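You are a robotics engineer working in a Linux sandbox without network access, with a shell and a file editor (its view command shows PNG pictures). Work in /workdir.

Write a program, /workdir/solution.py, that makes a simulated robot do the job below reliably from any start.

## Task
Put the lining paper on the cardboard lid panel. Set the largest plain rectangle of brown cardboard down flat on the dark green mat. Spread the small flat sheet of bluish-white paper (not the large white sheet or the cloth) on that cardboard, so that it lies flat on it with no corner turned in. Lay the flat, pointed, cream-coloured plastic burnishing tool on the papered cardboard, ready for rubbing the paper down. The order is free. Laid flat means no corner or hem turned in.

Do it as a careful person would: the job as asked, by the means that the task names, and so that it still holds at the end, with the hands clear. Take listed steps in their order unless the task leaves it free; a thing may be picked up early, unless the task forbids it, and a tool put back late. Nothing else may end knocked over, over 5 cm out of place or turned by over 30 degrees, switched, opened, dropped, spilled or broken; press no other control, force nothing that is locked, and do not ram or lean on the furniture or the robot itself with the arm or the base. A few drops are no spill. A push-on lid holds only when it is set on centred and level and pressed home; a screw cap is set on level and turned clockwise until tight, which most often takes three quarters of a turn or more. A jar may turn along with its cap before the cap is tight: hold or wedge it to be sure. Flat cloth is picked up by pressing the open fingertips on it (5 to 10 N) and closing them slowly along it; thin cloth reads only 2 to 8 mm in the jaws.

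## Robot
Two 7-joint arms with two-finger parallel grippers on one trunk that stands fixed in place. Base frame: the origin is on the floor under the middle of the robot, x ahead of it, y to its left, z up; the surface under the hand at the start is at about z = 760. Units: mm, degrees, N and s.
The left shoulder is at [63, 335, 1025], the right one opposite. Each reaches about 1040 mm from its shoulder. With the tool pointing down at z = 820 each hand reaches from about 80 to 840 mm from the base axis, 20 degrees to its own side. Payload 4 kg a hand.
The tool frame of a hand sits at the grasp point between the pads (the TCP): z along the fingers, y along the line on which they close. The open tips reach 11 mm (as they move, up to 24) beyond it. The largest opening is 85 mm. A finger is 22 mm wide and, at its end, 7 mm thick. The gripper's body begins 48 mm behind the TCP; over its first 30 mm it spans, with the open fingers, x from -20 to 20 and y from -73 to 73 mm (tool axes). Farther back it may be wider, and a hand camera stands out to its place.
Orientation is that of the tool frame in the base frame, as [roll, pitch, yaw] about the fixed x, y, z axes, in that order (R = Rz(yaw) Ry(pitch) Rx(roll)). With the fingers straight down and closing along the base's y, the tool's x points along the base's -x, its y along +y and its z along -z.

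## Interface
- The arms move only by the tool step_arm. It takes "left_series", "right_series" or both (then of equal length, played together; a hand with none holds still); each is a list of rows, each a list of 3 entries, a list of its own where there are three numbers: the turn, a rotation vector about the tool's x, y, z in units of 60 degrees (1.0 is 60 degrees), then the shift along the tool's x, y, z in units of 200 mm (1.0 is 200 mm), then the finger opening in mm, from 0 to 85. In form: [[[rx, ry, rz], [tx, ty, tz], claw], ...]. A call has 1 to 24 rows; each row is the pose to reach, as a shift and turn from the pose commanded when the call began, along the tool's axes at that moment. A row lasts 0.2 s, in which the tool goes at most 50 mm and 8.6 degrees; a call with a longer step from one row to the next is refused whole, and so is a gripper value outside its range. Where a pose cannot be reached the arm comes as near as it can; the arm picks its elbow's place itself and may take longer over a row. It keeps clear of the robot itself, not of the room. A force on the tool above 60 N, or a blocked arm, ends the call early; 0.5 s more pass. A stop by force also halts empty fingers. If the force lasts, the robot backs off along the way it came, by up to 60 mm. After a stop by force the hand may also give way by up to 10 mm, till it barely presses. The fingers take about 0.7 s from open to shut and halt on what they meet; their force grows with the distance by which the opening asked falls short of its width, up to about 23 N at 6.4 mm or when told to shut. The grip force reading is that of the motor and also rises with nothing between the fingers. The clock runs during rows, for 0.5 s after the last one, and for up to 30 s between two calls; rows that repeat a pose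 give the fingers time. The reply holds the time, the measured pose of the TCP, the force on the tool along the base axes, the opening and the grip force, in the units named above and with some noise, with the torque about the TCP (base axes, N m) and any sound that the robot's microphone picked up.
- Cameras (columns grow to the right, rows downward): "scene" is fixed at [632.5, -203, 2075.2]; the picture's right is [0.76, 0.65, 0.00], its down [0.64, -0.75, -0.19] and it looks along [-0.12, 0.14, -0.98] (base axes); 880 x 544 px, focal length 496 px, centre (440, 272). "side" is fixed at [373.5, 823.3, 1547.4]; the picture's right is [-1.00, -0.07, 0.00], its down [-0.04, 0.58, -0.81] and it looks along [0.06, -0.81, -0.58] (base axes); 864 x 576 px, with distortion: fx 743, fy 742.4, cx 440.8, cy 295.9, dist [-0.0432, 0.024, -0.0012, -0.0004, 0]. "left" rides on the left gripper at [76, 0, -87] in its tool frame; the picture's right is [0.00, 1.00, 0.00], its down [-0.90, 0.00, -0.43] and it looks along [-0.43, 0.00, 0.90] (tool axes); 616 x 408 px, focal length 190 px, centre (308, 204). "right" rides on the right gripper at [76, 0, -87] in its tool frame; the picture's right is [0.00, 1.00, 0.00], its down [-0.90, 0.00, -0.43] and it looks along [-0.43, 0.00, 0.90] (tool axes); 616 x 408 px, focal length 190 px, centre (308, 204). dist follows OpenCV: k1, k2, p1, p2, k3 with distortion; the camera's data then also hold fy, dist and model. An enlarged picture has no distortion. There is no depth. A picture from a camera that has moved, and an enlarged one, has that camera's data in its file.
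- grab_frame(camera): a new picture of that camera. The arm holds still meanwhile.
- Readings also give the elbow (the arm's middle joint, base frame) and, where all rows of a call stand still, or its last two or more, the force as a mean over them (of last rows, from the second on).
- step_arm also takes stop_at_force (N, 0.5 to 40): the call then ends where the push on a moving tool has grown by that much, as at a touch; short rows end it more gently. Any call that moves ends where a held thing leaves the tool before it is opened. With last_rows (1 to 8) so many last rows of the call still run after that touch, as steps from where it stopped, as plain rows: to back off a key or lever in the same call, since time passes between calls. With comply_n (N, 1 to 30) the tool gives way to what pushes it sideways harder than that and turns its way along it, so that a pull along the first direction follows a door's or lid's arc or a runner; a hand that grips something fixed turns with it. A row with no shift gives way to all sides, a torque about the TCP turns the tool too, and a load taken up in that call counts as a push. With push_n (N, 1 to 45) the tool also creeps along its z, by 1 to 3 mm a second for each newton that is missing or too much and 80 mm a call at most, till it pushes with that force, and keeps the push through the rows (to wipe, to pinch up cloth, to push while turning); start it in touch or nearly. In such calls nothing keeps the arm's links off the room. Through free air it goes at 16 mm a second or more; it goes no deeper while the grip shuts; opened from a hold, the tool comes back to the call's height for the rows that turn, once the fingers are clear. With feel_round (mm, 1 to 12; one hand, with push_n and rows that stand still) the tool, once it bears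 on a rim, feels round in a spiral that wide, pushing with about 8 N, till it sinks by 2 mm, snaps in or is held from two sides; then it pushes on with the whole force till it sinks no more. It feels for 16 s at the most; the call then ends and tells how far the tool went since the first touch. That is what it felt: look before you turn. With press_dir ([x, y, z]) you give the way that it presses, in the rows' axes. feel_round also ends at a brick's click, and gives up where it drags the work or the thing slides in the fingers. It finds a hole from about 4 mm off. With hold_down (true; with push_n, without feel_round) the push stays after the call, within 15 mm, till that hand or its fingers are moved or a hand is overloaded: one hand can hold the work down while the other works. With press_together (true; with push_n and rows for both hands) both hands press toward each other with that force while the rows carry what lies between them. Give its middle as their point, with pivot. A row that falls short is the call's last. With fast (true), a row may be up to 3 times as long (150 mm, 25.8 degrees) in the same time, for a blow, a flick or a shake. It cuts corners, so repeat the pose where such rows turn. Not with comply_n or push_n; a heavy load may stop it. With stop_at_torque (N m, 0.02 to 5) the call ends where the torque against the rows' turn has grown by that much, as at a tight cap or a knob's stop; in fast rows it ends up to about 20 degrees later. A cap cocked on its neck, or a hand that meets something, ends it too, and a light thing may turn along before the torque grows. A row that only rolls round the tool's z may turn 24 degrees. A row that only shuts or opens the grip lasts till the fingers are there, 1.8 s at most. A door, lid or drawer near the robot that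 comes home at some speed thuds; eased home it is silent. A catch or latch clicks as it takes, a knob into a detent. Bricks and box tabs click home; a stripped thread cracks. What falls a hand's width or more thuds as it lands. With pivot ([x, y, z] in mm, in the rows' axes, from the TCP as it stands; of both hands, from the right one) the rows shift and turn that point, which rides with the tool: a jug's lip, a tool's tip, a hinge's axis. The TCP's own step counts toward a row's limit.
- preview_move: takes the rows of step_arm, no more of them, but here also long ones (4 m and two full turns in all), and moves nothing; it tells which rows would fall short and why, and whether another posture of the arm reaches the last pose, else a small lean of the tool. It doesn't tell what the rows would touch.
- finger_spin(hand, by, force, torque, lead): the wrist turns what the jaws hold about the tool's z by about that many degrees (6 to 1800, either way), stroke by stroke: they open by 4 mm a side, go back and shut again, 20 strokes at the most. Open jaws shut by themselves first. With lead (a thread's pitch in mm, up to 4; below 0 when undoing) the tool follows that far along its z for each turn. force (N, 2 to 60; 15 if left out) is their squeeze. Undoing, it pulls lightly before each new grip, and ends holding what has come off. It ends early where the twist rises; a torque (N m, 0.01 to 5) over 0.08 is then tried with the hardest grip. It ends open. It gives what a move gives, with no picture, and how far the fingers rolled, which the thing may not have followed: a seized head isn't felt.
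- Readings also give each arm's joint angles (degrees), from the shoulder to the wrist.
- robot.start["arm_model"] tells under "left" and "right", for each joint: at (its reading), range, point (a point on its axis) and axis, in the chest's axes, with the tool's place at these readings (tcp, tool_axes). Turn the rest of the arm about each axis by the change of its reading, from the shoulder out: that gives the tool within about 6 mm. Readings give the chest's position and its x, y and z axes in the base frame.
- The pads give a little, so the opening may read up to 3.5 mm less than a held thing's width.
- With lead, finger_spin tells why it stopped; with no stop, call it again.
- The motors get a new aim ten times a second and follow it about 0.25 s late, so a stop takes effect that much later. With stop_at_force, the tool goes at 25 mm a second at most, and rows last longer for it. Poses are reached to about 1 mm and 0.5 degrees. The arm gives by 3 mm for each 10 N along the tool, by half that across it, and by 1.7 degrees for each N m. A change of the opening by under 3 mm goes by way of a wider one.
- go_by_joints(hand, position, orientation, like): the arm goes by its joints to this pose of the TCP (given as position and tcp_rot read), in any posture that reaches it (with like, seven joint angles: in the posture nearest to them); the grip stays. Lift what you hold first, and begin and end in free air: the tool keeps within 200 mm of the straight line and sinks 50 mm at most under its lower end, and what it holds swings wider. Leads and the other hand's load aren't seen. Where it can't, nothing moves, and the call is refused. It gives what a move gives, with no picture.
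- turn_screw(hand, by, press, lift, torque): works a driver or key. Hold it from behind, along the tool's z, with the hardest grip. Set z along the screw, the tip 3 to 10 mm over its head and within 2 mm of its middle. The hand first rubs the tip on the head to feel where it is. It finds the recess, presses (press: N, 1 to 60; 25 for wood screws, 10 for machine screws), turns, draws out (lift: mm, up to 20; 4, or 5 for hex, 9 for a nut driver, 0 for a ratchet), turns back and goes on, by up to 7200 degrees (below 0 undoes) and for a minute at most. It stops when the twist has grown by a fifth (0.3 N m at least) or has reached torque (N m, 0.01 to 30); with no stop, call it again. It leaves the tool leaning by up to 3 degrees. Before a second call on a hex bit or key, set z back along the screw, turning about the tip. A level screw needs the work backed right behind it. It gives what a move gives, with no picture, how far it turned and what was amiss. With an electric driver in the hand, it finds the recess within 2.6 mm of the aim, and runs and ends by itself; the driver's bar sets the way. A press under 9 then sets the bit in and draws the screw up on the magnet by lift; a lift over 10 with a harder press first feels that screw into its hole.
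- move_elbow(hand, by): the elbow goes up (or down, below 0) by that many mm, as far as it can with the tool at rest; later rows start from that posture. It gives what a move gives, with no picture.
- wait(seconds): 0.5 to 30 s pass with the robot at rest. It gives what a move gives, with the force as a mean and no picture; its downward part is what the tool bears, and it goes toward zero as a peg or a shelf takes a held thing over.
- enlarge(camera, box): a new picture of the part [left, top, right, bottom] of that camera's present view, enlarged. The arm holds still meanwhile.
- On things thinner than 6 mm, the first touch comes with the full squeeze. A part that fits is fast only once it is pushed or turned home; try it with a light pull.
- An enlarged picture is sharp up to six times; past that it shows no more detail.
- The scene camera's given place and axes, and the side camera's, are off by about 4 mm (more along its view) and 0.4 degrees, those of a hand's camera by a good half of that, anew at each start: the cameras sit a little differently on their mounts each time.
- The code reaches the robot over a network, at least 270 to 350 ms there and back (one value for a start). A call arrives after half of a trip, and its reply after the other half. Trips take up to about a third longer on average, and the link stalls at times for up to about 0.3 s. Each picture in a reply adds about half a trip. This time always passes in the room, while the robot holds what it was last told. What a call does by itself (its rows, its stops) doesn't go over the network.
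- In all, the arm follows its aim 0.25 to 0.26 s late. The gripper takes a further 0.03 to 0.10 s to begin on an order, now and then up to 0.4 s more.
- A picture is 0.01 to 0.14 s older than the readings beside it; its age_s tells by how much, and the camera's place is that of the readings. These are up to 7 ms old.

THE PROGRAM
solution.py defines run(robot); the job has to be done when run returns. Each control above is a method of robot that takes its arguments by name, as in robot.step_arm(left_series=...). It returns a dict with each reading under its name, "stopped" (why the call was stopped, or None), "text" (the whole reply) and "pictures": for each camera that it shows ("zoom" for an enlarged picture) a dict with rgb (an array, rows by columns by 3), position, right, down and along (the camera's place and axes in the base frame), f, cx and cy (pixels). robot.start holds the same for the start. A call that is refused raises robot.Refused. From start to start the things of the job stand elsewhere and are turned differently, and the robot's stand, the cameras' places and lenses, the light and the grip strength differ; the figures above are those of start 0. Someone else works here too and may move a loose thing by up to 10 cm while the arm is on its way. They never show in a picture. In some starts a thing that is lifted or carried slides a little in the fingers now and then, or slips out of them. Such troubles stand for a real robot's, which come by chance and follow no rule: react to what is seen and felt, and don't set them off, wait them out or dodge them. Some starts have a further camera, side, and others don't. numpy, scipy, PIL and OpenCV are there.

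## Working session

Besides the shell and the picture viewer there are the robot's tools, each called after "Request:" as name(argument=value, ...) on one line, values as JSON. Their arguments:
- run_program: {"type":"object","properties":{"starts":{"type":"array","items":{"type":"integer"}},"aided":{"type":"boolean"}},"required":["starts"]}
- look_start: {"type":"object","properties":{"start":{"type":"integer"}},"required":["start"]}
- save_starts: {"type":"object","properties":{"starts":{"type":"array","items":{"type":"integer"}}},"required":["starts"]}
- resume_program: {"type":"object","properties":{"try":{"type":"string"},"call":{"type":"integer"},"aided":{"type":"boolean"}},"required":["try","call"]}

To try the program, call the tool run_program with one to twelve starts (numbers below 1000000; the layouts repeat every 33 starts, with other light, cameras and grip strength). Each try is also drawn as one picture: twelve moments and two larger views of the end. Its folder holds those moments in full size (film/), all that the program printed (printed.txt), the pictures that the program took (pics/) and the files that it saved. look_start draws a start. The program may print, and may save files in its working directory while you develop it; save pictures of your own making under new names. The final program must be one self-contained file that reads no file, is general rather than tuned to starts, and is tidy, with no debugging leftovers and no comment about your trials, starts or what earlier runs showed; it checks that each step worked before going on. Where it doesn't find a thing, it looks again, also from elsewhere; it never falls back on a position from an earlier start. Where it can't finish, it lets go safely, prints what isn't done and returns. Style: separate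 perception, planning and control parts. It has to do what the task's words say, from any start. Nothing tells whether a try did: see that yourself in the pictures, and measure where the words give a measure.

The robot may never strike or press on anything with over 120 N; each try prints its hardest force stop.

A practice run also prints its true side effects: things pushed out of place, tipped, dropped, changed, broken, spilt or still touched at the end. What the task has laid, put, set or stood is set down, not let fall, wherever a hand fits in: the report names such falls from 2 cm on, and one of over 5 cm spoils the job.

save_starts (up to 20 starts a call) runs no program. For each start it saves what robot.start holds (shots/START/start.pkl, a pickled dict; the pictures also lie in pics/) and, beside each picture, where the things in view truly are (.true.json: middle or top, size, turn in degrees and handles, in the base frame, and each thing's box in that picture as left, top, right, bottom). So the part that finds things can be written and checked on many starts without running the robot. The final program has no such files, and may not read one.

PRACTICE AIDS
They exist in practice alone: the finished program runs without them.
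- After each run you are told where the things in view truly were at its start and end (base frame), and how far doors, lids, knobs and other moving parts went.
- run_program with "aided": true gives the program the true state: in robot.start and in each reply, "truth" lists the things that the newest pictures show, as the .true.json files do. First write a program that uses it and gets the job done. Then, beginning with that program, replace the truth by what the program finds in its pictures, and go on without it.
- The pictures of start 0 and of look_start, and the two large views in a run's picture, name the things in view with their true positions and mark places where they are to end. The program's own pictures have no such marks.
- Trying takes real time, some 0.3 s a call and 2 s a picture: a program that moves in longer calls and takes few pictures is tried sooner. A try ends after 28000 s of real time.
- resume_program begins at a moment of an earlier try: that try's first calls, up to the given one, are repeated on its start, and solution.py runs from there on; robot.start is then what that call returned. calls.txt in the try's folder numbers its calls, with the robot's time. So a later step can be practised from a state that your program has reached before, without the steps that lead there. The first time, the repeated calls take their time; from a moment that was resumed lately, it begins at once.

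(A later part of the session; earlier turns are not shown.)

```bash
cd /workdir; ls runs; ls runs/009_start1 runs/009_start1/pics; cat runs/009_start1/printed.txt | cut -c1-330 | head -120; cat shots/0/pics/*scene.true.json | head -c 5000
```

```text
003_start0
004_start0
005_start0
006_start0
007_start0
008_start0
008_start20
009_start1
009_start2
009_start20
009_start3
009_start4
009_start9
runs/009_start1:
calls.txt
film
film.png
pics
printed.txt
solution.py
x01_panel0.png
x02_mat0.png
x03_panel1.png
x04_panel1.png
x05_carried.png
x06_carried.png
x07_panel2.png
x08_panel2.png
x09_paper.png
x10_edge.png
x11_side.png
x12_under.png
x13_lifted.png
x14_over.png
x15_laid.png
x16_laid.png
x17_ramp.png
x18_paper2.png
x19_paper2.png
x20_paper2.png
x21_burn.png
x22_burn2.png
x23_bheld.png
x24_bover.png
x25_end.png
x26_end.png

runs/009_start1/pics:
000_left.json
000_left.png
000_right.json
000_right.png
000_scene.json
000_scene.png
000_side.json
000_side.png
002_left.json
002_left.png
005_right.json
005_right.png
013_left.json
013_left.png
014_right.json
014_right.png
022_scene.json
022_scene.png
023_right.json
023_right.png
038_right.json
038_right.png
039_scene.json
039_scene.png
041_right.json
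041_right.png
052_right.json
052_right.png
058_right.json
058_right.png
062_right.json
062_right.png
068_right.json
068_right.png
074_right.json
074_right.png
077_right.json
077_right.png
078_zoom.json
078_zoom.png
081_zoom.json
081_zoom.png
088_right.json
088_right.png
089_zoom.json
089_zoom.png
090_scene.json
090_scene.png
095_right.json
095_right.png
098_right.json
098_right.png
104_right.json
104_right.png
110_right.json
110_right.png
118_right.json
118_right.png
119_zoom.json
119_zoom.png
hub: t=19.5 p=[ 701.4  -29.3 1156.6] rot=[-94.9, 0.0, -65.0] F=[0.3, 0.7, -1.0] M=[0.03, -0.01, 0.0] w=85.3 gf=0.0 q=[25.4, 25.1, 0.6, 110.1, 0.2, -40.3, -90.4] el=[223.3, -257.9, 1405.7] stop=None
pre: t=22.1 p=[ 439.1  122.7 1020.4] rot=[-90.0, 9.3, -0.1] F=[-1.1, 0.3, -0.5] M=[0.06, 0.01, 0.04] w=40.3 gf=0.1 q=[8.3, 47.8, -17.7, 114.5, 74.1, -71.7, -113.5] el=[366.9, -288.2, 1307.9] stop=None
pre: t=23.6 p=[441.3 139.  921.7] rot=[-89.9, 8.6, 0.1] F=[0.2, 0.9, 0.3] M=[0.03, 0.0, -0.01] w=40.3 gf=0.1 q=[11.2, 62.4, -16.0, 110.2, 72.8, -74.1, -102.1] el=[427.1, -260.9, 1220.4] stop=None
   TRUE {'name': 'lid panel', 'centre': [519.0, 280.0, 909.0], 'yaw': 0.0, 'tilt': 9, 'foot_top_z': [886.0, 933.0]}
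in: t=26.2 p=[439.6 198.9 920. ] rot=[-90.3, 9.0, 0.2] F=[0.0, 0.8, -0.2] M=[0.03, -0.02, 0.0] w=40.3 gf=0.2 q=[16.8, 63.7, -19.2, 105.2, 67.4, -69.1, -103.4] el=[421.6, -227.7, 1211.1] stop=None
shut: t=27.9 p=[439.9 199.  921.2] rot=[-89.7, 9.1, 0.2] F=[0.0, -0.5, 2.3] M=[0.14, -0.13, -0.02] w=3.8 gf=35.3 q=[16.7, 64.0, -19.4, 105.1, 67.3, -69.5, -103.2] el=[421.1, -224.7, 1212.2] stop=None
lift: t=29.5 p=[438.8 198.7 973.2] rot=[-90.4, 9.2, 0.1] F=[0.3, -0.9, -0.5] M=[0.01, 0.03, 0.01] w=3.8 gf=35.2 q=[16.3, 56.3, -20.1, 107.3, 66.9, -66.9, -108.5] el=[396.2, -236.1, 1261.8] stop=None
level: t=31.2 p=[440.9 138.4 981.7] rot=[-90.1, -0.1, -0.1] F=[0.3, 0.4, 0.0] M=[-0.01, 0.03, 0.04] w=3.8 gf=35.6 q=[10.9, 53.6, -16.7, 112.7, 72.1, -72.4, -99.5] el=[392.3, -269.9, 1274.0] stop=None
over: t=36.4 p=[706.1  25.6 982.6] rot=[-90.0, 0.2, -90.1] F=[0.6, -0.2, 0.1] M=[0.03, 0.0, 0.0] w=3.8 gf=34.7 q=[31.2, 59.2, -24.7, 96.8, -41.1, -84.7, -57.2] el=[372.1, -148.4, 1241.7] stop=None
   TRUE {'name': 'lid panel', 'centre': [786.0, -55.0, 982.0], 'yaw': -90.0, 'tilt': 0, 'foot_top_z': [980.0, 985.0]}
tilted: t=40.6 p=[713.6  25.8 830.1] rot=[-108.8, -0.1, -89.9] F=[-0.3, -0.5, -0.5] M=[0.04, -0.02, 0.0] w=3.8 gf=35.5 q=[28.4, 67.4, -26.8, 91.6, -46.1, -70.6, -54.4] el=[403.8, -150.2, 1185.9] stop=None
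touch: t=43.1 p=[715.   26.  820.2] rot=[-108.9, 0.0, -90.0] F=[-0.2, 0.9, 0.6] M=[0.04, -0.12, 0.05] w=3.8 gf=35.7 q=[28.5, 68.5, -26.4, 90.9, -45.6, -70.6, -55.0] el=[406.1, -148.1, 1180.9] stop=stopped in row 8 (right hand): the force on the tool changed by as much as was asked; the commanded pose now lies on the row's line, 
ramp: t=47.0 p=[718.5  24.5 803.3] rot=[-128.2, -0.2, -90.1] F=[-0.4, 0.0, -0.6] M=[0.03, -0.01, 0.0] w=40.2 gf=0.0 q=[23.1, 63.6, -31.9, 84.0, -67.0, -52.1, -31.9] el=[406.7, -186.6, 1216.4] stop=None
tip: t=48.9 p=[718.4  24.7 799.9] rot=[-128.2, -0.2, -90.1] F=[0.5, 0.2, 0.7] M=[-0.02, -0.04, -0.02] w=40.2 gf=0.0 q=[23.2, 63.9, -31.7, 83.9, -66.7, -52.1, -32.3] el=[407.5, -187.0, 1211.7] stop=stopped in row 5 (right hand): the force on the tool changed by as much as was asked; the commanded pose now lies on the row's line, 
back: t=51.6 p=[686.5  25.3 802.3] rot=[-128.2, -0.2, -90.1] F=[-0.5, 0.1, -0.3] M=[-0.03, 0.01, -0.02] w=40.2 gf=0.0 q=[24.5, 62.1, -31.9, 89.4, -65.8, -54.7, -37.0] el=[401.8, -184.8, 1223.1] stop=None
hub: t=64.5 p=[ 416.8 -162.6  988.7] rot=[179.8, -0.1, -20.0] F=[1.0, 0.1, 0.6] M=[-0.01, 0.02, 0.01] w=40.2 gf=0.1 q=[24.2, 15.1, -1.2, 99.9, 0.5, 65.0, -45.5] el=[159.9, -290.0, 1429.2] stop=None
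view: t=66.7 p=[698.  -57.2 977.8] rot=[-179.7, -24.7, 14.8] F=[-0.2, 0.3, -0.3] M=[-0.01, -0.02, -0.01] w=85.1 gf=0.0 q=[21.6, 39.4, -6.1, 67.7, 10.7, 49.0, -16.0] el=[311.7, -237.8, 1351.2] stop=None
   TRUE {'name': 'lid panel', 'centre': [791.0, -58.0, 767.0], 'yaw': -91.0, 'tilt': 0, 'foot_top_z': [765.0, 768.0]}
   TRUE {'name': 'lining paper', 'centre': [510.0, -50.0, 760.0], 'corners': [[570.0, -122.0, 761.0], [568.0, 24.0, 760.0], [450.0, 22.0, 760.0], [452.0, -124.0, 760.0]], 'top_z': 762.0}
   TRUE {'name': 'burnisher', 'centre': [306.0, -232.0, 764.0], 'yaw': -68.0, 'tilt': 0, 'foot_top_z': [760.0, 769.0]}
abovepaper: t=72.0 p=[510.7 -30.4 962. ] rot=[179.4, -0.1, 89.9] F=[0.2, 0.5, 1.2] M=[-0.07, 0.0, -0.02] w=71.0 gf=0.0 q=[18.8, 37.7, -27.6, 72.8, 17.6, 73.0, 43.5] el=[303.2, -252.6, 1360.2] stop=None
   TRUE {'name': 'lining paper', 'centre': [510.0, -50.0, 760.0], 'corners': [[570.0, -122.0, 761.0], [568.0, 24.0, 760.0], [450.0, 22.0, 760.0], [452.0, -124.0, 760.0]], 'top_z': 762.0}
   TRUE {'name': 'burnisher', 'centre': [306.0, -232.0, 764.0], 'yaw': -68.0, 'tilt': 0, 'foot_top_z': [760.0, 769.0]}
near: t=74.9 p=[508.1 -37.  782.7] rot=[-179.7, 0.0, 90.2] F=[-0.5, 0.2, 0.5] M=[0.0, -0.02, -0.01] w=71.0 gf=0.1 q=[20.0, 50.1, -22.9, 85.7, 23.0, 49.2, 39.5] el=[364.7, -228.0, 1297.3] stop=None
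touch: t=76.7 p=[510.3 -35.5 777. ] rot=[-179.8, 0.0, 90.1] F=[-0.1, -0.3, 1.2] M=[0.01, -0.02, 0.01] w=71.0 gf=0.2 q=[20.2, 50.7, -22.6, 85.5, 23.2, 48.6, 39.3] el=[365.2, -221.9, 1293.6] stop=stopped in row 5 (right hand): the force on the tool changed by as much as was asked; the commanded pose now lies on the row's line, as 
press: t=78.0 p=[510.4 -35.4 776.8] rot=[180.0, -0.1, 90.2] F=[0.0, 0.2, 3.2] M=[-0.01, -0.02, 0.0] w=71.0 gf=0.0 q=[20.2, 50.7, -22.6, 85.6, 23.3, 48.3, 39.3] el=[365.2, -221.9, 1293.6] stop=None
drag: t=80.8 p=[359.9  49.5 776.8] rot=[-180.0, 0.1, 44.9] F=[0.4, -0.4, 2.3] M=[0.04, -0.01, -0.02] w=71.0 gf=0.6 q=[45.9, 43.7, -8.9, 97.9, 9.7, 39.2, -15.0] el=[266.1, -127.8, 1330.6] stop=None
drag: t=83.9 p=[339.9 259.7 776.9] rot=[180.0, 0.1, 0.0] F=[0.2, 0.4, 2.7] M=[-0.05, -0.02, 0.04] w=71.0 gf=0.7 q=[66.0, 61.6, 4.0, 54.5, -4.0, 64.1, -62.4] el=[215.5, 3.2, 1224.5] stop=None
drag: t=86.0 p=[285.6 258.5 777. ] rot=[180.0, 0.1, 0.1] F=[0.3, -0.2, 1.7] M=[-0.02, -0.05, 0.0] w=71.0 gf=0.3 q=[70.6, 58.4, 4.1, 61.8, -4.1, 59.9, -66.3] el=[186.8, 7.0, 1244.3] stop=None
   TRUE {'name': 'lining paper', 'centre': [271.0, 258.0, 759.0], 'corners': [[344.0, 199.0, 760.0], [343.0, 317.0, 760.0], [198.0, 316.0, 750.0], [199.0, 198.0, 751.0]], 'top_z': 761.0}
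hub: t=97.9 p=[ 701.3  -29.  1156.5] rot=[-95.2, 0.1, -65.0] F=[-0.2, 0.2, -0.5] M=[-0.02, 0.0, -0.03] w=70.3 gf=0.1 q=[24.6, 25.0, -0.6, 109.9, -0.1, -39.6, -89.8] el=[222.8, -263.3, 1406.6] stop=None
transit: t=100.9 p=[309.5 189.2 999.4] rot=[-100.0, -0.4, 0.1] F=[-0.7, 0.3, -0.1] M=[0.02, 0.02, -0.02] w=30.4 gf=0.0 q=[27.8, 39.2, -17.2, 128.6, 51.2, -63.2, -93.2] el=[297.6, -213.6, 1354.3] stop=None
side: t=102.9 p=[229.5 175.5 824.6] rot=[-126.0, 0.3, 0.1] F=[0.7, 0.8, -0.2] M=[0.01, -0.02, -0.01] w=30.4 gf=0.0 q=[47.9, 46.2, -10.8, 132.9, 30.3, -48.7, -82.9] el=[267.7, -109.3, 1317.8] stop=None
   TRUE {'name': 'lining paper', 'centre': [271.0, 258.0, 759.0], 'corners': [[344.0, 199.0, 760.0], [343.0, 317.0, 760.0], [198.0, 316.0, 750.0], [199.0, 198.0, 751.0]], 'top_z': 761.0}
low: t=106.2 p=[226.9 177.3 774.8] rot=[-126.3, -0.2, -0.3] F=[0.2, -0.2, -0.4] M=[0.04, 0.02, 0.0] w=30.4 gf=0.0 q=[49.9, 55.1, -9.5, 131.9, 26.7, -55.4, -77.5] el=[288.2, -70.2, 1270.8] stop=None
under: t=108.1 p=[228.5 203.8 773.6] rot=[-125.7, 0.0, -0.2] F=[-0.7, 0.2, 0.3] M=[0.0, 0.0, 0.01] w=30.4 gf=0.2 q=[51.4, 55.5, -10.2, 127.7, 25.9, -52.6, -79.2] el=[282.5, -64.4, 1264.5] stop=None
   TRUE {'name': 'lining paper', 'centre': [271.0, 260.0, 759.0], 'corners': [[343.0, 200.0, 760.0], [345.0, 318.0, 760.0], [199.0, 320.0, 752.0], [197.0, 202.0, 755.0]], 'top_z': 761.0}
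raised: t=111.4 p=[228.7 199.5 806.4] rot=[-105.1, 0.2, 0.1] F=[0.0, 0.3, 0.1] M=[-0.01, -0.02, 0.0] w=30.4 gf=0.1 q=[44.3, 69.0, -11.1, 131.1, 36.1, -83.9, -69.5] el=[344.4, -57.6, 1173.9] stop=None
shut: t=114.5 p=[227.4 197.2 791.7] rot=[-104.7, 0.0, 0.2] F=[0.3, -0.8, -0.9] M=[0.0, -0.01, 0.02] w=1.1 gf=39.4 q=[44.8, 71.8, -10.0, 130.2, 36.8, -86.2, -68.7] el=[348.1, -49.7, 1155.0] stop=None
lifted: t=116.7 p=[227.5 197.6 891.6] rot=[-104.8, 0.0, 0.1] F=[1.1, 0.2, 0.1] M=[-0.01, -0.01, 0.0] w=1.1 gf=39.9 q=[43.0, 54.0, -13.7, 136.3, 34.4, -76.2, -75.1] el=[312.4, -103.4, 1271.7] stop=None
   TRUE {'name': 'lining paper', 'centre': [261.0, 247.0, 846.0], 'corners': [[310.0, 266.0, 770.0], [195.0, 314.0, 844.0], [196.0, 206.0, 890.0], [324.0, 178.0, 847.0]], 'top_z': 891.0}
high: t=119.2 p=[ 300.5  213.  1018.8] rot=[-100.2, 0.0, 0.0] F=[0.5, 0.0, 0.5] M=[-0.07, -0.01, 0.01] w=1.1 gf=39.4 q=[33.0, 35.9, -15.7, 126.4, 48.3, -60.3, -97.6] el=[268.8, -199.1, 1369.8] stop=None
high: t=122.3 p=[ 549.3  139.7 1020. ] rot=[-99.9, 0.0, -44.8] F=[-0.4, -0.7, 0.1] M=[-0.04, -0.03, -0.04] w=1.1 gf=40.3 q=[37.9, 36.9, -6.3, 120.3, 1.9, -57.0, -86.9] el=[264.9, -180.0, 1362.5] stop=None
over: t=125.7 p=[791.9 -63.1 958.6] rot=[-104.7, 0.3, -90.1] F=[0.6, -0.3, -0.2] M=[0.01, 0.0, 0.03] w=1.1 gf=39.6 q=[38.3, 50.7, 11.0, 94.0, -43.8, -41.7, -72.6] el=[318.8, -131.5, 1290.8] stop=None
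   TRUE {'name': 'lining paper', 'centre': [841.0, -97.0, 913.0], 'corners': [[908.0, -31.0, 910.0], [801.0, -32.0, 957.0], [773.0, -161.0, 915.0], [861.0, -147.0, 838.0]], 'top_z': 957.0}
laid: t=131.5 p=[736.5 -14.7 818.9] rot=[-112.4, -0.2, -89.7] F=[-0.3, -1.0, 0.0] M=[0.01, -0.02, -0.01] w=1.1 gf=39.5 q=[43.4, 61.9, 7.5, 94.0, -49.3, -45.5, -75.1] el=[334.6, -79.6, 1219.0] stop=None
   TRUE {'name': 'lining paper', 'centre': [797.0, -56.0, 789.0], 'corners': [[851.0, -130.0, 769.0], [853.0, 16.0, 769.0], [745.0, 17.0, 815.0], [738.0, -128.0, 802.0]], 'top_z': 815.0}
ramp: t=135.4 p=[745.7 -16.2 806.5] rot=[-127.9, 0.1, -90.3] F=[0.5, 0.4, 0.3] M=[0.03, -0.03, 0.03] w=39.7 gf=0.0 q=[41.9, 57.9, 11.3, 86.3, -72.7, -21.9, -50.1] el=[331.0, -94.9, 1244.2] stop=None
   TRUE {'name': 'lining paper', 'centre': [798.0, -58.0, 774.0], 'corners': [[856.0, -132.0, 769.0], [857.0, 14.0, 769.0], [742.0, 15.0, 792.0], [738.0, -130.0, 773.0]], 'top_z': 792.0}
back: t=138.6 p=[712.3 -15.5 805.7] rot=[-127.9, 0.2, -90.3] F=[-0.2, 0.8, -0.5] M=[0.0, 0.02, -0.01] w=39.7 gf=0.1 q=[43.1, 55.8, 9.1, 92.3, -67.3, -25.8, -56.8] el=[318.1, -95.0, 1261.0] stop=None
hub: t=148.8 p=[ 416.  -162.1  988.5] rot=[-179.9, 0.1, -20.2] F=[-0.3, 1.0, 0.1] M=[0.04, -0.01, 0.0] w=39.7 gf=0.1 q=[24.5, 15.0, -0.6, 100.0, 0.0, 64.9, -45.3] el=[161.4, -290.1, 1432.8] stop=None
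view: t=151.1 p=[701.  -53.4 978.1] rot=[179.8, -24.8, 15.3] F=[0.5, 0.7, 1.1] M=[0.03, 0.0, -0.01] w=85.1 gf=0.1 q=[22.4, 40.0, -5.5, 66.6, 10.7, 49.6, -15.9] el=[311.6, -232.7, 1347.6] stop=None
   TRUE {'name': 'lid panel', 'centre': [791.0, -58.0, 767.0], 'yaw': -91.0, 'tilt': 0, 'foot_top_z': [765.0, 768.0]}
   TRUE {'name': 'lining paper', 'centre': [798.0, -58.0, 769.0], 'corners': [[856.0, -132.0, 769.0], [858.0, 14.0, 769.0], [740.0, 16.0, 769.0], [738.0, -130.0, 769.0]], 'top_z': 770.0}
   TRUE {'name': 'burnisher', 'centre': [306.0, -232.0, 764.0], 'yaw': -68.0, 'tilt': 0, 'foot_top_z': [760.0, 769.0]}
plan 9.910240184650693 112.0 [-10.8  33.   -9.9 135.1 -35.5  25.8 147.9]
aboveb: t=159.9 p=[ 307.2 -236.7  956. ] rot=[179.7, -21.6, 111.7] F=[-1.1, -0.1, 0.2] M=[0.03, -0.06, 0.0] w=50.3 gf=0.1 q=[-57.3, 59.3, -109.8, 121.7, 39.2, 72.8, 44.5] el=[241.3, -638.7, 1242.8] stop=None
   TRUE {'name': 'burnisher', 'centre': [306.0, -232.0, 764.0], 'yaw': -68.0, 'tilt': 0, 'foot_top_z': [760.0, 769.0]}
plan 9.910240184650693 112.0 [-10.8  33.   -9.9 135.1 -35.5  25.8 147.9]
   TRUE {'name': 'burnisher', 'centre': [306.0, -232.0, 764.0], 'yaw': -68.0, 'tilt': 0, 'foot_top_z': [760.0, 769.0]}
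btouch: t=166.0 p=[ 308.1 -237.5  783.5] rot=[179.7, -21.9, 112.2] F=[0.7, -0.5, -0.9] M=[-0.06, 0.0, 0.0] w=50.3 gf=0.0 q=[-50.3, 73.1, -83.3, 134.1, 69.1, 55.1, 36.3] el=[306.5, -647.1, 1154.8] stop=stopped in row 6 (right hand): the force on the tool changed by as much as was asked; the commanded pose now lies on the row's li
bshut: t=168.6 p=[ 307.2 -238.7  786.5] rot=[179.6, -21.9, 112.2] F=[-0.2, 0.7, -0.3] M=[-0.01, 0.02, 0.0] w=23.5 gf=39.3 q=[-50.7, 72.8, -83.8, 134.2, 68.5, 55.2, 36.5] el=[302.8, -647.4, 1155.7] stop=None
blift: t=170.8 p=[ 308.7 -237.5  957.3] rot=[179.6, -21.8, 112.2] F=[-0.3, -0.4, -0.3] M=[-0.01, 0.01, 0.05] w=23.5 gf=39.5 q=[-57.6, 59.0, -109.5, 121.3, 38.7, 72.8, 45.9] el=[240.2, -638.8, 1244.9] stop=None
   TRUE {'name': 'burnisher', 'centre': [306.0, -231.0, 935.0], 'yaw': -68.0, 'tilt': 0, 'foot_top_z': [931.0, 940.0]}
bover: t=180.1 p=[792.9 -62.  867.4] rot=[179.8, -21.9, 44.9] F=[0.3, -0.9, -0.1] M=[-0.01, -0.02, -0.02] w=23.5 gf=39.4 q=[1.3, 71.7, -62.2, 39.8, 53.7, 65.9, 9.9] el=[458.3, -328.2, 1161.6] stop=None
   TRUE {'name': 'burnisher', 'centre': [798.0, -56.0, 846.0], 'yaw': -135.0, 'tilt': 0, 'foot_top_z': [841.0, 850.0]}
bdown: t=184.4 p=[793.9 -62.5 795.8] rot=[-180.0, -22.3, 44.9] F=[-0.8, 0.7, 0.2] M=[-0.01, 0.0, 0.01] w=23.5 gf=39.6 q=[-0.2, 76.7, -61.2, 44.2, 56.7, 58.6, 7.9] el=[467.9, -338.5, 1129.6] stop=stopped in row 5 (right hand): the force on the tool changed by as much as was asked; the commanded pose now lies on the row's line, as
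end: t=189.5 p=[734.8 -85.7 948.6] rot=[-179.8, -22.0, 45.2] F=[-0.6, 0.6, 0.2] M=[0.01, 0.01, -0.04] w=44.7 gf=0.1 q=[-6.5, 60.8, -65.4, 54.7, 50.7, 67.2, 4.2] el=[419.5, -379.5, 1232.6] stop=None
   TRUE {'name': 'lid panel', 'centre': [791.0, -58.0, 767.0], 'yaw': -91.0, 'tilt': 0, 'foot_top_z': [765.0, 768.0]}
   TRUE {'name': 'lining paper', 'centre': [797.0, -58.0, 769.0], 'corners': [[855.0, -132.0, 769.0], [857.0, 14.0, 769.0], [739.0, 16.0, 769.0], [737.0, -130.0, 769.0]], 'top_z': 769.0}
   TRUE {'name': 'burnisher', 'centre': [799.0, -59.0, 773.0], 'yaw': -135.0, 'tilt': 0, 'foot_top_z': [769.0, 778.0]}
{"time_s": 0.0, "things": [{"name": "lid panel", "centre": [469.0, 230.0, 909.0], "size": [265.0, 175.0, 4.0], "yaw": 0.0, "tilt": 9, "foot_top_z": [886.0, 933.0], "box": [436, 125, 561, 247]}, {"name": "craft mat", "centre": [779.0, -64.0, 764.0], "size": [447.0, 306.0, 3.0], "yaw": -90.0, "tilt": 0, "foot_top_z": [762.0, 765.0], "box": [419, 269, 610, 469]}, {"name": "lining paper", "centre": [460.0, -100.0, 760.0], "corners": [[520.0, -172.0, 761.0], [518.0, -26.0, 760.0], [400.0, -28.0, 760.0], [402.0, -174.0, 760.0]], "top_z": 762.0, "box": [379, 259, 446, 328]}, {"name": "lid panel", "top": [469.0, 230.0, 911.0], "size": [261.0, 171.0], "yaw": 0.0}, {"name": "burnisher", "centre": [414.0, -480.0, 764.0], "size": [145.0, 24.0, 9.0], "yaw": -77.0, "tilt": 0, "foot_top_z": [760.0, 769.0], "box": [287, 367, 319, 420]}, {"name": "keepsake box lid", "centre": [497.0, 230.0, 888.0], "handles": [[446.0, 230.0, 907.0]], "moves": "turns", "axis": [0.0, 1.0, 0.0], "pivot": [571.0, 230.0, 886.0], "now": -0.0, "shut_open": [0.0, 110.0], "box": [460, 151, 555, 243]}, {"name": "keepsake box", "centre": [501.0, 230.0, 822.0], "size": [200.0, 140.0, 125.0], "yaw": -90.0,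 "tilt": 0, "foot_top_z": [760.0, 885.0], "box": [459, 186, 554, 254]}, {"name": "keepsake box drawer", "centre": [483.0, 230.0, 782.0], "handles": [[413.0, 230.0, 792.0]], "moves": "slides", "axis": [-1.0, 0.0, 0.0], "now": -0.0, "shut_open": [0.0, 95.0]}]}
```

View /workdir/start0/pics/000_scene.png

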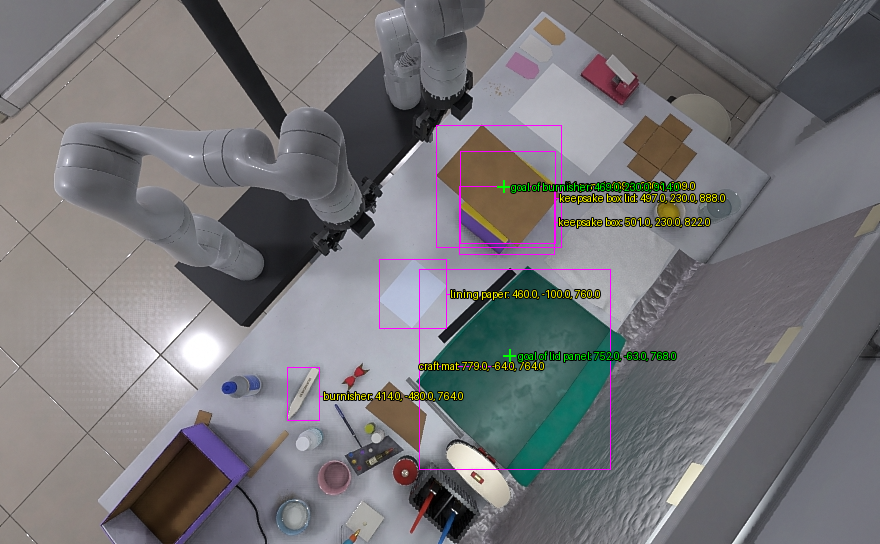

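```bash
cd /workdir; cat > dev/quiet.py <<'E'
import builtins
_f=open('log.txt','w')
def print(*a,**k): builtins.print(*a,file=_f,flush=True)
E
cat dev/quiet.py dev/lib0.py dev/kinc.py dev/e7.py > solution.py
```

```text
(no output)
```

Request:
run_program(starts=[5,6,7,8,10,11,12,13,14,15,16,17], aided=true)

```text
start 5: the program ran to its end; ended at 197 s after 97 calls; force stops 0; side effects: none; picture: runs/010_start5/film.png
truly, at the start (base frame, mm): lid panel middle [519.0, 230.0, 909.0], turned 0.0 degrees; craft mat middle [829.0, -64.0, 764.0], turned -90.0 degrees; lining paper middle [510.0, -100.0, 760.0]; lid panel top [519.0, 230.0, 911.0], turned 0.0 degrees; burnisher middle [326.0, -267.0, 764.0], turned -142.0 degrees; keepsake box lid middle [547.0, 230.0, 888.0], turned to -0.0 degrees (shut 0.0, open 110.0); keepsake box middle [551.0, 230.0, 822.0], turned -90.0 degrees; keepsake box drawer middle [533.0, 230.0, 782.0], slid to -0.0 (shut 0.0, open 95.0)
truly, at the end (base frame, mm): lid panel middle [793.0, -107.0, 767.0], turned -91.0 degrees; craft mat middle [829.0, -64.0, 764.0], turned -90.0 degrees; lining paper middle [801.0, -110.0, 769.0]; lid panel top [793.0, -107.0, 768.0], turned -91.0 degrees; burnisher middle [803.0, -109.0, 773.0], turned 45.0 degrees; foam strip middle [664.0, -13.0, 761.0], turned 84.0 degrees; desk pad middle [857.0, -63.0, 768.0], turned -90.0 degrees; straightedge middle [746.0, -289.0, 761.0], turned 174.0 degrees; glitter lid middle [921.0, -330.0, 829.0], turned -90.0 degrees; cardboard offcut middle [699.0, -359.0, 761.0], turned -90.0 degrees; trinket box middle [921.0, -325.0, 797.0], turned -90.0 degrees; white paint cap middle [682.0, -429.0, 824.0], turned 130.0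 degrees; lime paint cap middle [654.0, -427.0, 806.0], turned 140.0 degrees; paint bottle middle [682.0, -429.0, 793.0], turned 130.0 degrees; red lid middle [787.0, -444.0, 826.0], turned -90.0 degrees; paint bottle middle [654.0, -427.0, 784.0], turned 140.0 degrees
truly, parts that move: keepsake box lid turns from 0 (shut) to 110 (open) degrees: -0 at the start, -0 to -0 on the way, -0 at the end; keepsake box drawer slides from 0 (shut) to 95 (open) mm: -0 at the start, -0 to -0 on the way, 0 at the end; punch lever turns from 0 (shut) to 26 (open) degrees: -0 at the start, -0 to -0 on the way, -0 at the end

start 6: the program ran to its end; ended at 198 s after 97 calls; force stops 0; side effects: none; picture: runs/010_start6/film.png
truly, at the start (base frame, mm): lid panel middle [469.0, 280.0, 909.0], turned 0.0 degrees; craft mat middle [779.0, -13.0, 764.0], turned -90.0 degrees; lining paper middle [460.0, -50.0, 760.0]; lid panel top [469.0, 280.0, 911.0], turned 0.0 degrees; burnisher middle [361.0, -246.0, 764.0], turned -58.0 degrees; keepsake box lid middle [497.0, 280.0, 888.0], turned to -0.0 degrees (shut 0.0, open 110.0); keepsake box middle [501.0, 280.0, 822.0], turned -90.0 degrees; keepsake box drawer middle [483.0, 280.0, 782.0], slid to -0.0 (shut 0.0, open 95.0); bow middle [489.0, -312.0, 765.0], turned -95.0 degrees; foam strip middle [614.0, 37.0, 761.0], turned 84.0 degrees; white paint cap middle [632.0, -379.0, 824.0], turned 130.0 degrees; lime paint cap middle [604.0, -377.0, 806.0], turned 140.0 degrees
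truly, at the end (base frame, mm): lid panel middle [737.0, -57.0, 767.0], turned -90.0 degrees; craft mat middle [779.0, -13.0, 764.0], turned -90.0 degrees; lining paper middle [745.0, -62.0, 769.0]; lid panel top [737.0, -57.0, 768.0], turned -90.0 degrees; burnisher middle [745.0, -63.0, 773.0], turned -135.0 degrees; foam strip middle [614.0, 37.0, 761.0], turned 84.0 degrees; desk pad middle [807.0, -12.0, 768.0], turned -90.0 degrees; straightedge middle [696.0, -239.0, 761.0], turned 174.0 degrees; cardboard offcut middle [649.0, -309.0, 761.0], turned -90.0 degrees; glitter lid middle [871.0, -280.0, 829.0], turned -90.0 degrees; trinket box middle [871.0, -274.0, 797.0], turned -90.0 degrees; white paint cap middle [632.0, -379.0, 824.0], turned 130.0 degrees; lime paint cap middle [604.0, -377.0, 806.0], turned 140.0 degrees; paint bottle middle [632.0, -379.0, 793.0], turned 130.0 degrees; red lid middle [737.0, -394.0, 826.0], turned -90.0 degrees; paint bottle middle [604.0, -377.0, 784.0], turned 140.0 degrees
truly, parts that move: keepsake box lid turns from 0 (shut) to 110 (open) degrees: -0 at the start, -0 to -0 on the way, -0 at the end; keepsake box drawer slides from 0 (shut) to 95 (open) mm: -0 at the start, -0 to -0 on the way, -0 at the end

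start 7: the program ran to its end; ended at 191 s after 97 calls; force stops 0; side effects: none; picture: runs/010_start7/film.png
truly, at the start (base frame, mm): lid panel middle [469.0, 280.0, 909.0], turned 0.0 degrees; craft mat middle [779.0, -14.0, 764.0], turned -90.0 degrees; lining paper middle [460.0, -50.0, 760.0]; lid panel top [469.0, 280.0, 911.0], turned 0.0 degrees; burnisher middle [409.0, -198.0, 764.0], turned -76.0 degrees; keepsake box lid middle [497.0, 280.0, 888.0], turned to -0.0 degrees (shut 0.0, open 110.0); keepsake box middle [501.0, 280.0, 822.0], turned -90.0 degrees; keepsake box drawer middle [483.0, 280.0, 782.0], slid to -0.0 (shut 0.0, open 95.0); foam strip middle [614.0, 37.0, 761.0], turned 84.0 degrees
truly, at the end (base frame, mm): lid panel middle [742.0, -58.0, 767.0], turned -91.0 degrees; craft mat middle [779.0, -14.0, 764.0], turned -90.0 degrees; lining paper middle [747.0, -61.0, 769.0]; lid panel top [742.0, -58.0, 768.0], turned -91.0 degrees; burnisher middle [748.0, -61.0, 773.0], turned 45.0 degrees; foam strip middle [614.0, 37.0, 761.0], turned 84.0 degrees; desk pad middle [807.0, -13.0, 768.0], turned -90.0 degrees; straightedge middle [696.0, -239.0, 761.0], turned 174.0 degrees; cardboard offcut middle [649.0, -309.0, 761.0], turned -90.0 degrees; glitter lid middle [871.0, -280.0, 829.0], turned -90.0 degrees; trinket box middle [871.0, -275.0, 797.0], turned -90.0 degrees; white paint cap middle [632.0, -379.0, 824.0], turned 130.0 degrees; lime paint cap middle [604.0, -377.0, 806.0], turned 140.0 degrees; paint bottle middle [632.0, -379.0, 793.0], turned 130.0 degrees; red lid middle [737.0, -394.0, 826.0], turned -90.0 degrees; paint bottle middle [604.0, -377.0, 784.0], turned 140.0 degrees
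truly, parts that move: keepsake box lid turns from 0 (shut) to 110 (open) degrees: -0 at the start, -0 to -0 on the way, -0 at the end; keepsake box drawer slides from 0 (shut) to 95 (open) mm: -0 at the start, -0 to -0 on the way, 0 at the end

start 8: the program ran to its end; ended at 197 s after 97 calls; force stops 0; side effects: none; picture: runs/010_start8/film.png
truly, at the start (base frame, mm): lid panel middle [469.0, 180.0, 909.0], turned 0.0 degrees; craft mat middle [779.0, -113.0, 764.0], turned -90.0 degrees; lining paper middle [460.0, -150.0, 760.0]; lid panel top [469.0, 180.0, 911.0], turned 0.0 degrees; burnisher middle [292.0, -212.0, 764.0], turned 150.0 degrees; keepsake box lid middle [497.0, 180.0, 888.0], turned to -0.0 degrees (shut 0.0, open 110.0)
truly, at the end (base frame, mm): lid panel middle [744.0, -155.0, 767.0], turned -91.0 degrees; craft mat middle [779.0, -113.0, 764.0], turned -90.0 degrees; lining paper middle [750.0, -159.0, 769.0]; lid panel top [744.0, -155.0, 768.0], turned -91.0 degrees; burnisher middle [750.0, -159.0, 773.0], turned 45.0 degrees; foam strip middle [614.0, -63.0, 761.0], turned 84.0 degrees; desk pad middle [807.0, -112.0, 768.0], turned -90.0 degrees; straightedge middle [696.0, -339.0, 761.0], turned 174.0 degrees; glitter lid middle [871.0, -380.0, 829.0], turned -90.0 degrees; cardboard offcut middle [649.0, -409.0, 761.0], turned -90.0 degrees; trinket box middle [871.0, -374.0, 797.0], turned -90.0 degrees; white paint cap middle [632.0, -479.0, 824.0], turned 130.0 degrees; lime paint cap middle [604.0, -477.0, 806.0], turned 140.0 degrees; paint bottle middle [632.0, -479.0, 793.0], turned 130.0 degrees; red lid middle [737.0, -494.0, 826.0], turned -90.0 degrees; paint bottle middle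 [604.0, -477.0, 784.0], turned 140.0 degrees
truly, parts that move: keepsake box lid turns from 0 (shut) to 110 (open) degrees: -0 at the start, -0 to -0 on the way, -0 at the end; keepsake box drawer slides from 0 (shut) to 95 (open) mm: -0 at the start, -0 to -0 on the way, 0 at the end; punch lever turns from 0 (shut) to 26 (open) degrees: -0 at the start, -0 to -0 on the way, -0 at the end

start 10: the program ran to its end; ended at 195 s after 97 calls; force stops 0; side effects: none; picture: runs/010_start10/film.png
truly, at the start (base frame, mm): lid panel middle [469.0, 130.0, 909.0], turned 0.0 degrees; craft mat middle [779.0, -164.0, 764.0], turned -90.0 degrees; lining paper middle [460.0, -200.0, 760.0]; lid panel top [469.0, 130.0, 911.0], turned 0.0 degrees; burnisher middle [309.0, -258.0, 764.0], turned 120.0 degrees; keepsake box lid middle [497.0, 130.0, 888.0], turned to -0.0 degrees (shut 0.0, open 110.0); keepsake box middle [501.0, 130.0, 822.0], turned -90.0 degrees; keepsake box drawer middle [483.0, 130.0, 782.0], slid to -0.0 (shut 0.0, open 95.0)
truly, at the end (base frame, mm): lid panel middle [745.0, -207.0, 767.0], turned -91.0 degrees; craft mat middle [779.0, -164.0, 764.0], turned -90.0 degrees; lining paper middle [751.0, -207.0, 769.0]; lid panel top [745.0, -207.0, 768.0], turned -91.0 degrees; burnisher middle [752.0, -207.0, 773.0], turned 45.0 degrees; foam strip middle [614.0, -113.0, 761.0], turned 84.0 degrees; desk pad middle [807.0, -163.0, 768.0], turned -90.0 degrees; straightedge middle [696.0, -389.0, 761.0], turned 174.0 degrees; glitter lid middle [871.0, -430.0, 829.0], turned -90.0 degrees; cardboard offcut middle [649.0, -459.0, 761.0], turned -90.0 degrees; trinket box middle [871.0, -425.0, 797.0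], turned -90.0 degrees; white paint cap middle [632.0, -529.0, 824.0], turned 130.0 degrees; lime paint cap middle [604.0, -527.0, 806.0], turned 140.0 degrees; paint bottle middle [632.0, -529.0, 793.0], turned 130.0 degrees; red lid middle [737.0, -544.0, 826.0], turned -90.0 degrees; paint bottle middle [604.0, -527.0, 784.0], turned 140.0 degrees
truly, parts that move: keepsake box lid turns from 0 (shut) to 110 (open) degrees: -0 at the start, -0 to -0 on the way, -0 at the end; keepsake box drawer slides from 0 (shut) to 95 (open) mm: -0 at the start, -0 to -0 on the way, 0 at the end; punch lever turns from 0 (shut) to 26 (open) degrees: -0 at the start, -0 to -0 on the way, -0 at the end

start 11: the program ran to its end; ended at 195 s after 97 calls; force stops 0; side effects: none; picture: runs/010_start11/film.png
truly, at the start (base frame, mm): lid panel middle [469.0, 280.0, 909.0], turned 0.0 degrees; craft mat middle [779.0, -14.0, 764.0], turned -90.0 degrees; lining paper middle [460.0, -50.0, 760.0]; lid panel top [469.0, 280.0, 911.0], turned 0.0 degrees; burnisher middle [383.0, -192.0, 764.0], turned -83.0 degrees; keepsake box lid middle [497.0, 280.0, 888.0], turned to -0.0 degrees (shut 0.0, open 110.0); keepsake box middle [501.0, 280.0, 822.0], turned -90.0 degrees; keepsake box drawer middle [483.0, 280.0, 782.0], slid to -0.0 (shut 0.0, open 95.0)
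truly, at the end (base frame, mm): lid panel middle [745.0, -57.0, 767.0], turned -91.0 degrees; craft mat middle [779.0, -14.0, 764.0], turned -90.0 degrees; lining paper middle [752.0, -60.0, 769.0]; lid panel top [745.0, -57.0, 768.0], turned -91.0 degrees; burnisher middle [753.0, -59.0, 773.0], turned 45.0 degrees; desk pad middle [807.0, -13.0, 768.0], turned -90.0 degrees; foam strip middle [614.0, 37.0, 761.0], turned 84.0 degrees; straightedge middle [696.0, -239.0, 761.0], turned 174.0 degrees; glitter lid middle [871.0, -280.0, 829.0], turned -90.0 degrees; cardboard offcut middle [649.0, -309.0, 761.0], turned -90.0 degrees; trinket box middle [871.0, -275.0, 797.0], turned -90.0 degrees; white paint cap middle [632.0, -379.0, 824.0], turned 130.0 degrees; lime paint cap middle [604.0, -377.0, 806.0], turned 140.0 degrees; red lid middle [737.0, -394.0, 826.0], turned -90.0 degrees; paint bottle middle [632.0, -379.0, 793.0], turned 130.0 degrees; paint bottle middle [604.0, -377.0, 784.0], turned 140.0 degrees
truly, parts that move: keepsake box lid turns from 0 (shut) to 110 (open) degrees: -0 at the start, -0 to -0 on the way, -0 at the end; keepsake box drawer slides from 0 (shut) to 95 (open) mm: -0 at the start, -0 to -0 on the way, 0 at the end

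start 12: the program ran to its end; ended at 194 s after 97 calls; force stops 0; side effects: none; picture: runs/010_start12/film.png
truly, at the start (base frame, mm): lid panel middle [519.0, 230.0, 909.0], turned 0.0 degrees; craft mat middle [829.0, -64.0, 764.0], turned -90.0 degrees; lining paper middle [510.0, -100.0, 760.0]; lid panel top [519.0, 230.0, 911.0], turned 0.0 degrees; burnisher middle [284.0, -255.0, 764.0], turned -74.0 degrees; keepsake box lid middle [547.0, 230.0, 888.0], turned to -0.0 degrees (shut 0.0, open 110.0); keepsake box middle [551.0, 230.0, 822.0], turned -90.0 degrees; keepsake box drawer middle [533.0, 230.0, 782.0], slid to -0.0 (shut 0.0, open 95.0)
truly, at the end (base frame, mm): lid panel middle [795.0, -108.0, 767.0], turned -91.0 degrees; craft mat middle [829.0, -64.0, 764.0], turned -90.0 degrees; lining paper middle [801.0, -113.0, 769.0]; lid panel top [795.0, -108.0, 768.0], turned -91.0 degrees; burnisher middle [805.0, -109.0, 773.0], turned 45.0 degrees; desk pad middle [857.0, -63.0, 768.0], turned -90.0 degrees; foam strip middle [664.0, -13.0, 761.0], turned 84.0 degrees; straightedge middle [746.0, -289.0, 761.0], turned 174.0 degrees; glitter lid middle [921.0, -330.0, 829.0], turned -90.0 degrees; cardboard offcut middle [699.0, -359.0, 761.0], turned -90.0 degrees; trinket box middle [921.0, -325.0, 797.0], turned -90.0 degrees; white paint cap middle [682.0, -429.0, 824.0], turned 130.0 degrees; lime paint cap middle [654.0, -427.0, 806.0], turned 140.0 degrees; red lid middle [787.0, -444.0, 826.0], turned -90.0 degrees; paint bottle middle [682.0, -429.0, 793.0], turned 130.0 degrees; paint bottle middle [654.0, -427.0, 784.0], turned 140.0 degrees
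truly, parts that move: keepsake box lid turns from 0 (shut) to 110 (open) degrees: -0 at the start, -0 to -0 on the way, -0 at the end; keepsake box drawer slides from 0 (shut) to 95 (open) mm: -0 at the start, -0 to -0 on the way, 0 at the end; punch lever turns from 0 (shut) to 26 (open) degrees: -0 at the start, -0 to -0 on the way, -0 at the end

start 13: the program ran to its end; ended at 199 s after 97 calls; force stops 0; side effects: none; picture: runs/010_start13/film.png
truly, at the start (base frame, mm): lid panel middle [519.0, 280.0, 909.0], turned 0.0 degrees; craft mat middle [829.0, -14.0, 764.0], turned -90.0 degrees; lining paper middle [510.0, -50.0, 760.0]; lid panel top [519.0, 280.0, 911.0], turned 0.0 degrees; burnisher middle [444.0, -508.0, 764.0], turned 98.0 degrees; keepsake box lid middle [547.0, 280.0, 888.0], turned to -0.0 degrees (shut 0.0, open 110.0); keepsake box middle [551.0, 280.0, 822.0], turned -90.0 degrees; keepsake box drawer middle [533.0, 280.0, 782.0], slid to -0.0 (shut 0.0, open 95.0)
truly, at the end (base frame, mm): lid panel middle [795.0, -57.0, 767.0], turned -91.0 degrees; craft mat middle [829.0, -14.0, 764.0], turned -90.0 degrees; lining paper middle [806.0, -61.0, 769.0]; lid panel top [795.0, -57.0, 768.0], turned -91.0 degrees; burnisher middle [804.0, -63.0, 773.0], turned -135.0 degrees; desk pad middle [857.0, -13.0, 768.0], turned -90.0 degrees; foam strip middle [664.0, 37.0, 761.0], turned 84.0 degrees; straightedge middle [746.0, -239.0, 761.0], turned 174.0 degrees; glitter lid middle [921.0, -280.0, 829.0], turned -90.0 degrees; cardboard offcut middle [699.0, -309.0, 761.0], turned -90.0 degrees; trinket box middle [921.0, -275.0, 797.0], turned -90.0 degrees; white paint cap middle [682.0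, -379.0, 824.0], turned 130.0 degrees; lime paint cap middle [654.0, -377.0, 806.0], turned 140.0 degrees; red lid middle [787.0, -394.0, 826.0], turned -90.0 degrees; paint bottle middle [682.0, -379.0, 793.0], turned 130.0 degrees; paint bottle middle [654.0, -377.0, 784.0], turned 140.0 degrees
truly, parts that move: keepsake box lid turns from 0 (shut) to 110 (open) degrees: -0 at the start, -0 to -0 on the way, -0 at the end; keepsake box drawer slides from 0 (shut) to 95 (open) mm: -0 at the start, -0 to -0 on the way, 0 at the end

start 14: the program ran to its end; ended at 193 s after 97 calls; force stops 0; side effects: none; picture: runs/010_start14/film.png
truly, at the start (base frame, mm): lid panel middle [469.0, 280.0, 909.0], turned 0.0 degrees; craft mat middle [779.0, -13.0, 764.0], turned -90.0 degrees; lining paper middle [460.0, -50.0, 760.0]; lid panel top [469.0, 280.0, 911.0], turned 0.0 degrees; burnisher middle [326.0, -201.0, 764.0], turned 67.0 degrees; keepsake box lid middle [497.0, 280.0, 888.0], turned to -0.0 degrees (shut 0.0, open 110.0); keepsake box middle [501.0, 280.0, 822.0], turned -90.0 degrees; keepsake box drawer middle [483.0, 280.0, 782.0], slid to -0.0 (shut 0.0, open 95.0)
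truly, at the end (base frame, mm): lid panel middle [743.0, -56.0, 767.0], turned -91.0 degrees; craft mat middle [779.0, -13.0, 764.0], turned -90.0 degrees; lining paper middle [750.0, -59.0, 769.0]; lid panel top [743.0, -56.0, 768.0], turned -91.0 degrees; burnisher middle [750.0, -62.0, 773.0], turned -135.0 degrees; foam strip middle [614.0, 37.0, 761.0], turned 84.0 degrees; desk pad middle [807.0, -12.0, 768.0], turned -90.0 degrees; straightedge middle [696.0, -239.0, 761.0], turned 174.0 degrees; cardboard offcut middle [649.0, -309.0, 761.0], turned -90.0 degrees; glitter lid middle [871.0, -280.0, 829.0], turned -90.0 degrees; trinket box middle [871.0, -274.0, 797.0], turned -90.0 degrees; white paint cap middle [632.0, -379.0, 824.0], turned 130.0 degrees; lime paint cap middle [604.0, -377.0, 806.0], turned 140.0 degrees; paint bottle middle [632.0, -379.0, 793.0], turned 130.0 degrees; red lid middle [737.0, -394.0, 826.0], turned -90.0 degrees; paint bottle middle [604.0, -377.0, 784.0], turned 140.0 degrees
truly, parts that move: keepsake box lid turns from 0 (shut) to 110 (open) degrees: -0 at the start, -0 to -0 on the way, -0 at the end; keepsake box drawer slides from 0 (shut) to 95 (open) mm: -0 at the start, -0 to -0 on the way, 0 at the end

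start 15: the program ran to its end; ended at 201 s after 97 calls; force stops 0; side effects: none; picture: runs/010_start15/film.png
truly, at the start (base frame, mm): lid panel middle [519.0, 180.0, 909.0], turned 0.0 degrees; craft mat middle [829.0, -114.0, 764.0], turned -90.0 degrees; lining paper middle [510.0, -150.0, 760.0]; lid panel top [519.0, 180.0, 911.0], turned 0.0 degrees; burnisher middle [355.0, -337.0, 764.0], turned -96.0 degrees; keepsake box lid middle [547.0, 180.0, 888.0], turned to -0.0 degrees (shut 0.0, open 110.0); keepsake box middle [551.0, 180.0, 822.0], turned -90.0 degrees
truly, at the end (base frame, mm): lid panel middle [795.0, -159.0, 767.0], turned -91.0 degrees; craft mat middle [829.0, -114.0, 764.0], turned -90.0 degrees; lining paper middle [804.0, -161.0, 769.0]; lid panel top [795.0, -159.0, 768.0], turned -91.0 degrees; burnisher middle [805.0, -159.0, 773.0], turned 45.0 degrees; desk pad middle [857.0, -113.0, 768.0], turned -90.0 degrees; foam strip middle [664.0, -63.0, 761.0], turned 84.0 degrees; straightedge middle [746.0, -339.0, 761.0], turned 174.0 degrees; glitter lid middle [921.0, -380.0, 829.0], turned -90.0 degrees; cardboard offcut middle [699.0, -409.0, 761.0], turned -90.0 degrees; trinket box middle [921.0, -375.0, 797.0], turned -90.0 degrees; white paint cap middle [682.0, -479.0, 824.0], turned 130.0 degrees; lime paint cap middle [654.0, -477.0, 806.0], turned 140.0 degrees; red lid middle [787.0, -494.0, 826.0], turned -90.0 degrees; paint bottle middle [682.0, -479.0, 793.0], turned 130.0 degrees; paint bottle middle [654.0, -477.0, 784.0], turned 140.0 degrees
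truly, parts that move: keepsake box lid turns from 0 (shut) to 110 (open) degrees: -0 at the start, -0 to -0 on the way, -0 at the end; keepsake box drawer slides from 0 (shut) to 95 (open) mm: -0 at the start, -0 to -0 on the way, 0 at the end; punch lever turns from 0 (shut) to 26 (open) degrees: -0 at the start, -0 to -0 on the way, -0 at the end

start 16: the program ran to its end; ended at 197 s after 97 calls; force stops 0; side effects: none; picture: runs/010_start16/film.png
truly, at the start (base frame, mm): lid panel middle [519.0, 230.0, 909.0], turned 0.0 degrees; craft mat middle [829.0, -64.0, 764.0], turned -90.0 degrees; lining paper middle [510.0, -100.0, 760.0]; lid panel top [519.0, 230.0, 911.0], turned 0.0 degrees; burnisher middle [466.0, -374.0, 764.0], turned 77.0 degrees; keepsake box lid middle [547.0, 230.0, 888.0], turned to -0.0 degrees (shut 0.0, open 110.0); keepsake box middle [551.0, 230.0, 822.0], turned -90.0 degrees; keepsake box drawer middle [533.0, 230.0, 782.0], slid to -0.0 (shut 0.0, open 95.0)
truly, at the end (base frame, mm): lid panel middle [795.0, -107.0, 767.0], turned -91.0 degrees; craft mat middle [829.0, -64.0, 764.0], turned -90.0 degrees; lining paper middle [801.0, -111.0, 769.0]; lid panel top [795.0, -107.0, 768.0], turned -91.0 degrees; burnisher middle [802.0, -108.0, 773.0], turned -135.0 degrees; desk pad middle [857.0, -63.0, 768.0], turned -90.0 degrees; foam strip middle [664.0, -13.0, 761.0], turned 84.0 degrees; straightedge middle [746.0, -289.0, 761.0], turned 174.0 degrees; glitter lid middle [921.0, -330.0, 829.0], turned -90.0 degrees; cardboard offcut middle [699.0, -359.0, 761.0], turned -90.0 degrees; trinket box middle [921.0, -325.0, 797.0], turned -90.0 degrees; white paint cap middle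 [682.0, -429.0, 824.0], turned 130.0 degrees; lime paint cap middle [654.0, -427.0, 806.0], turned 140.0 degrees; red lid middle [787.0, -444.0, 826.0], turned -90.0 degrees; paint bottle middle [682.0, -429.0, 793.0], turned 130.0 degrees; paint bottle middle [654.0, -427.0, 784.0], turned 140.0 degrees
truly, parts that move: keepsake box lid turns from 0 (shut) to 110 (open) degrees: -0 at the start, -0 to -0 on the way, -0 at the end; keepsake box drawer slides from 0 (shut) to 95 (open) mm: -0 at the start, -0 to -0 on the way, 0 at the end; punch lever turns from 0 (shut) to 26 (open) degrees: -0 at the start, -0 to -0 on the way, -0 at the end

start 17: the program ran to its end; ended at 196 s after 97 calls; force stops 0; side effects: none; picture: runs/010_start17/film.png
truly, at the start (base frame, mm): lid panel middle [519.0, 230.0, 909.0], turned 0.0 degrees; craft mat middle [829.0, -64.0, 764.0], turned -90.0 degrees; lining paper middle [510.0, -100.0, 760.0]; lid panel top [519.0, 230.0, 911.0], turned 0.0 degrees; burnisher middle [317.0, -312.0, 764.0], turned -35.0 degrees; keepsake box lid middle [547.0, 230.0, 888.0], turned to -0.0 degrees (shut 0.0, open 110.0); keepsake box middle [551.0, 230.0, 822.0], turned -90.0 degrees; keepsake box drawer middle [533.0, 230.0, 782.0], slid to -0.0 (shut 0.0, open 95.0)
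truly, at the end (base frame, mm): lid panel middle [795.0, -105.0, 767.0], turned -91.0 degrees; craft mat middle [829.0, -64.0, 764.0], turned -90.0 degrees; lining paper middle [802.0, -104.0, 769.0]; lid panel top [795.0, -105.0, 768.0], turned -91.0 degrees; burnisher middle [795.0, -113.0, 773.0], turned -135.0 degrees; foam strip middle [664.0, -13.0, 761.0], turned 84.0 degrees; desk pad middle [857.0, -63.0, 768.0], turned -90.0 degrees; straightedge middle [746.0, -289.0, 761.0], turned 174.0 degrees; glitter lid middle [921.0, -330.0, 829.0], turned -90.0 degrees; cardboard offcut middle [699.0, -359.0, 761.0], turned -90.0 degrees; trinket box middle [921.0, -325.0, 797.0], turned -90.0 degrees; white paint cap middle [682.0, -429.0, 824.0], turned 130.0 degrees; lime paint cap middle [654.0, -427.0, 806.0], turned 140.0 degrees; red lid middle [787.0, -444.0, 826.0], turned -90.0 degrees; paint bottle middle [682.0, -429.0, 793.0], turned 130.0 degrees; paint bottle middle [654.0, -427.0, 784.0], turned 140.0 degrees
truly, parts that move: keepsake box lid turns from 0 (shut) to 110 (open) degrees: -0 at the start, -0 to -0 on the way, -0 at the end; keepsake box drawer slides from 0 (shut) to 95 (open) mm: -0 at the start, -0 to -0 on the way, 0 at the end; punch lever turns from 0 (shut) to 26 (open) degrees: -0 at the start, -0 to -0 on the way, -0 at the end
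```

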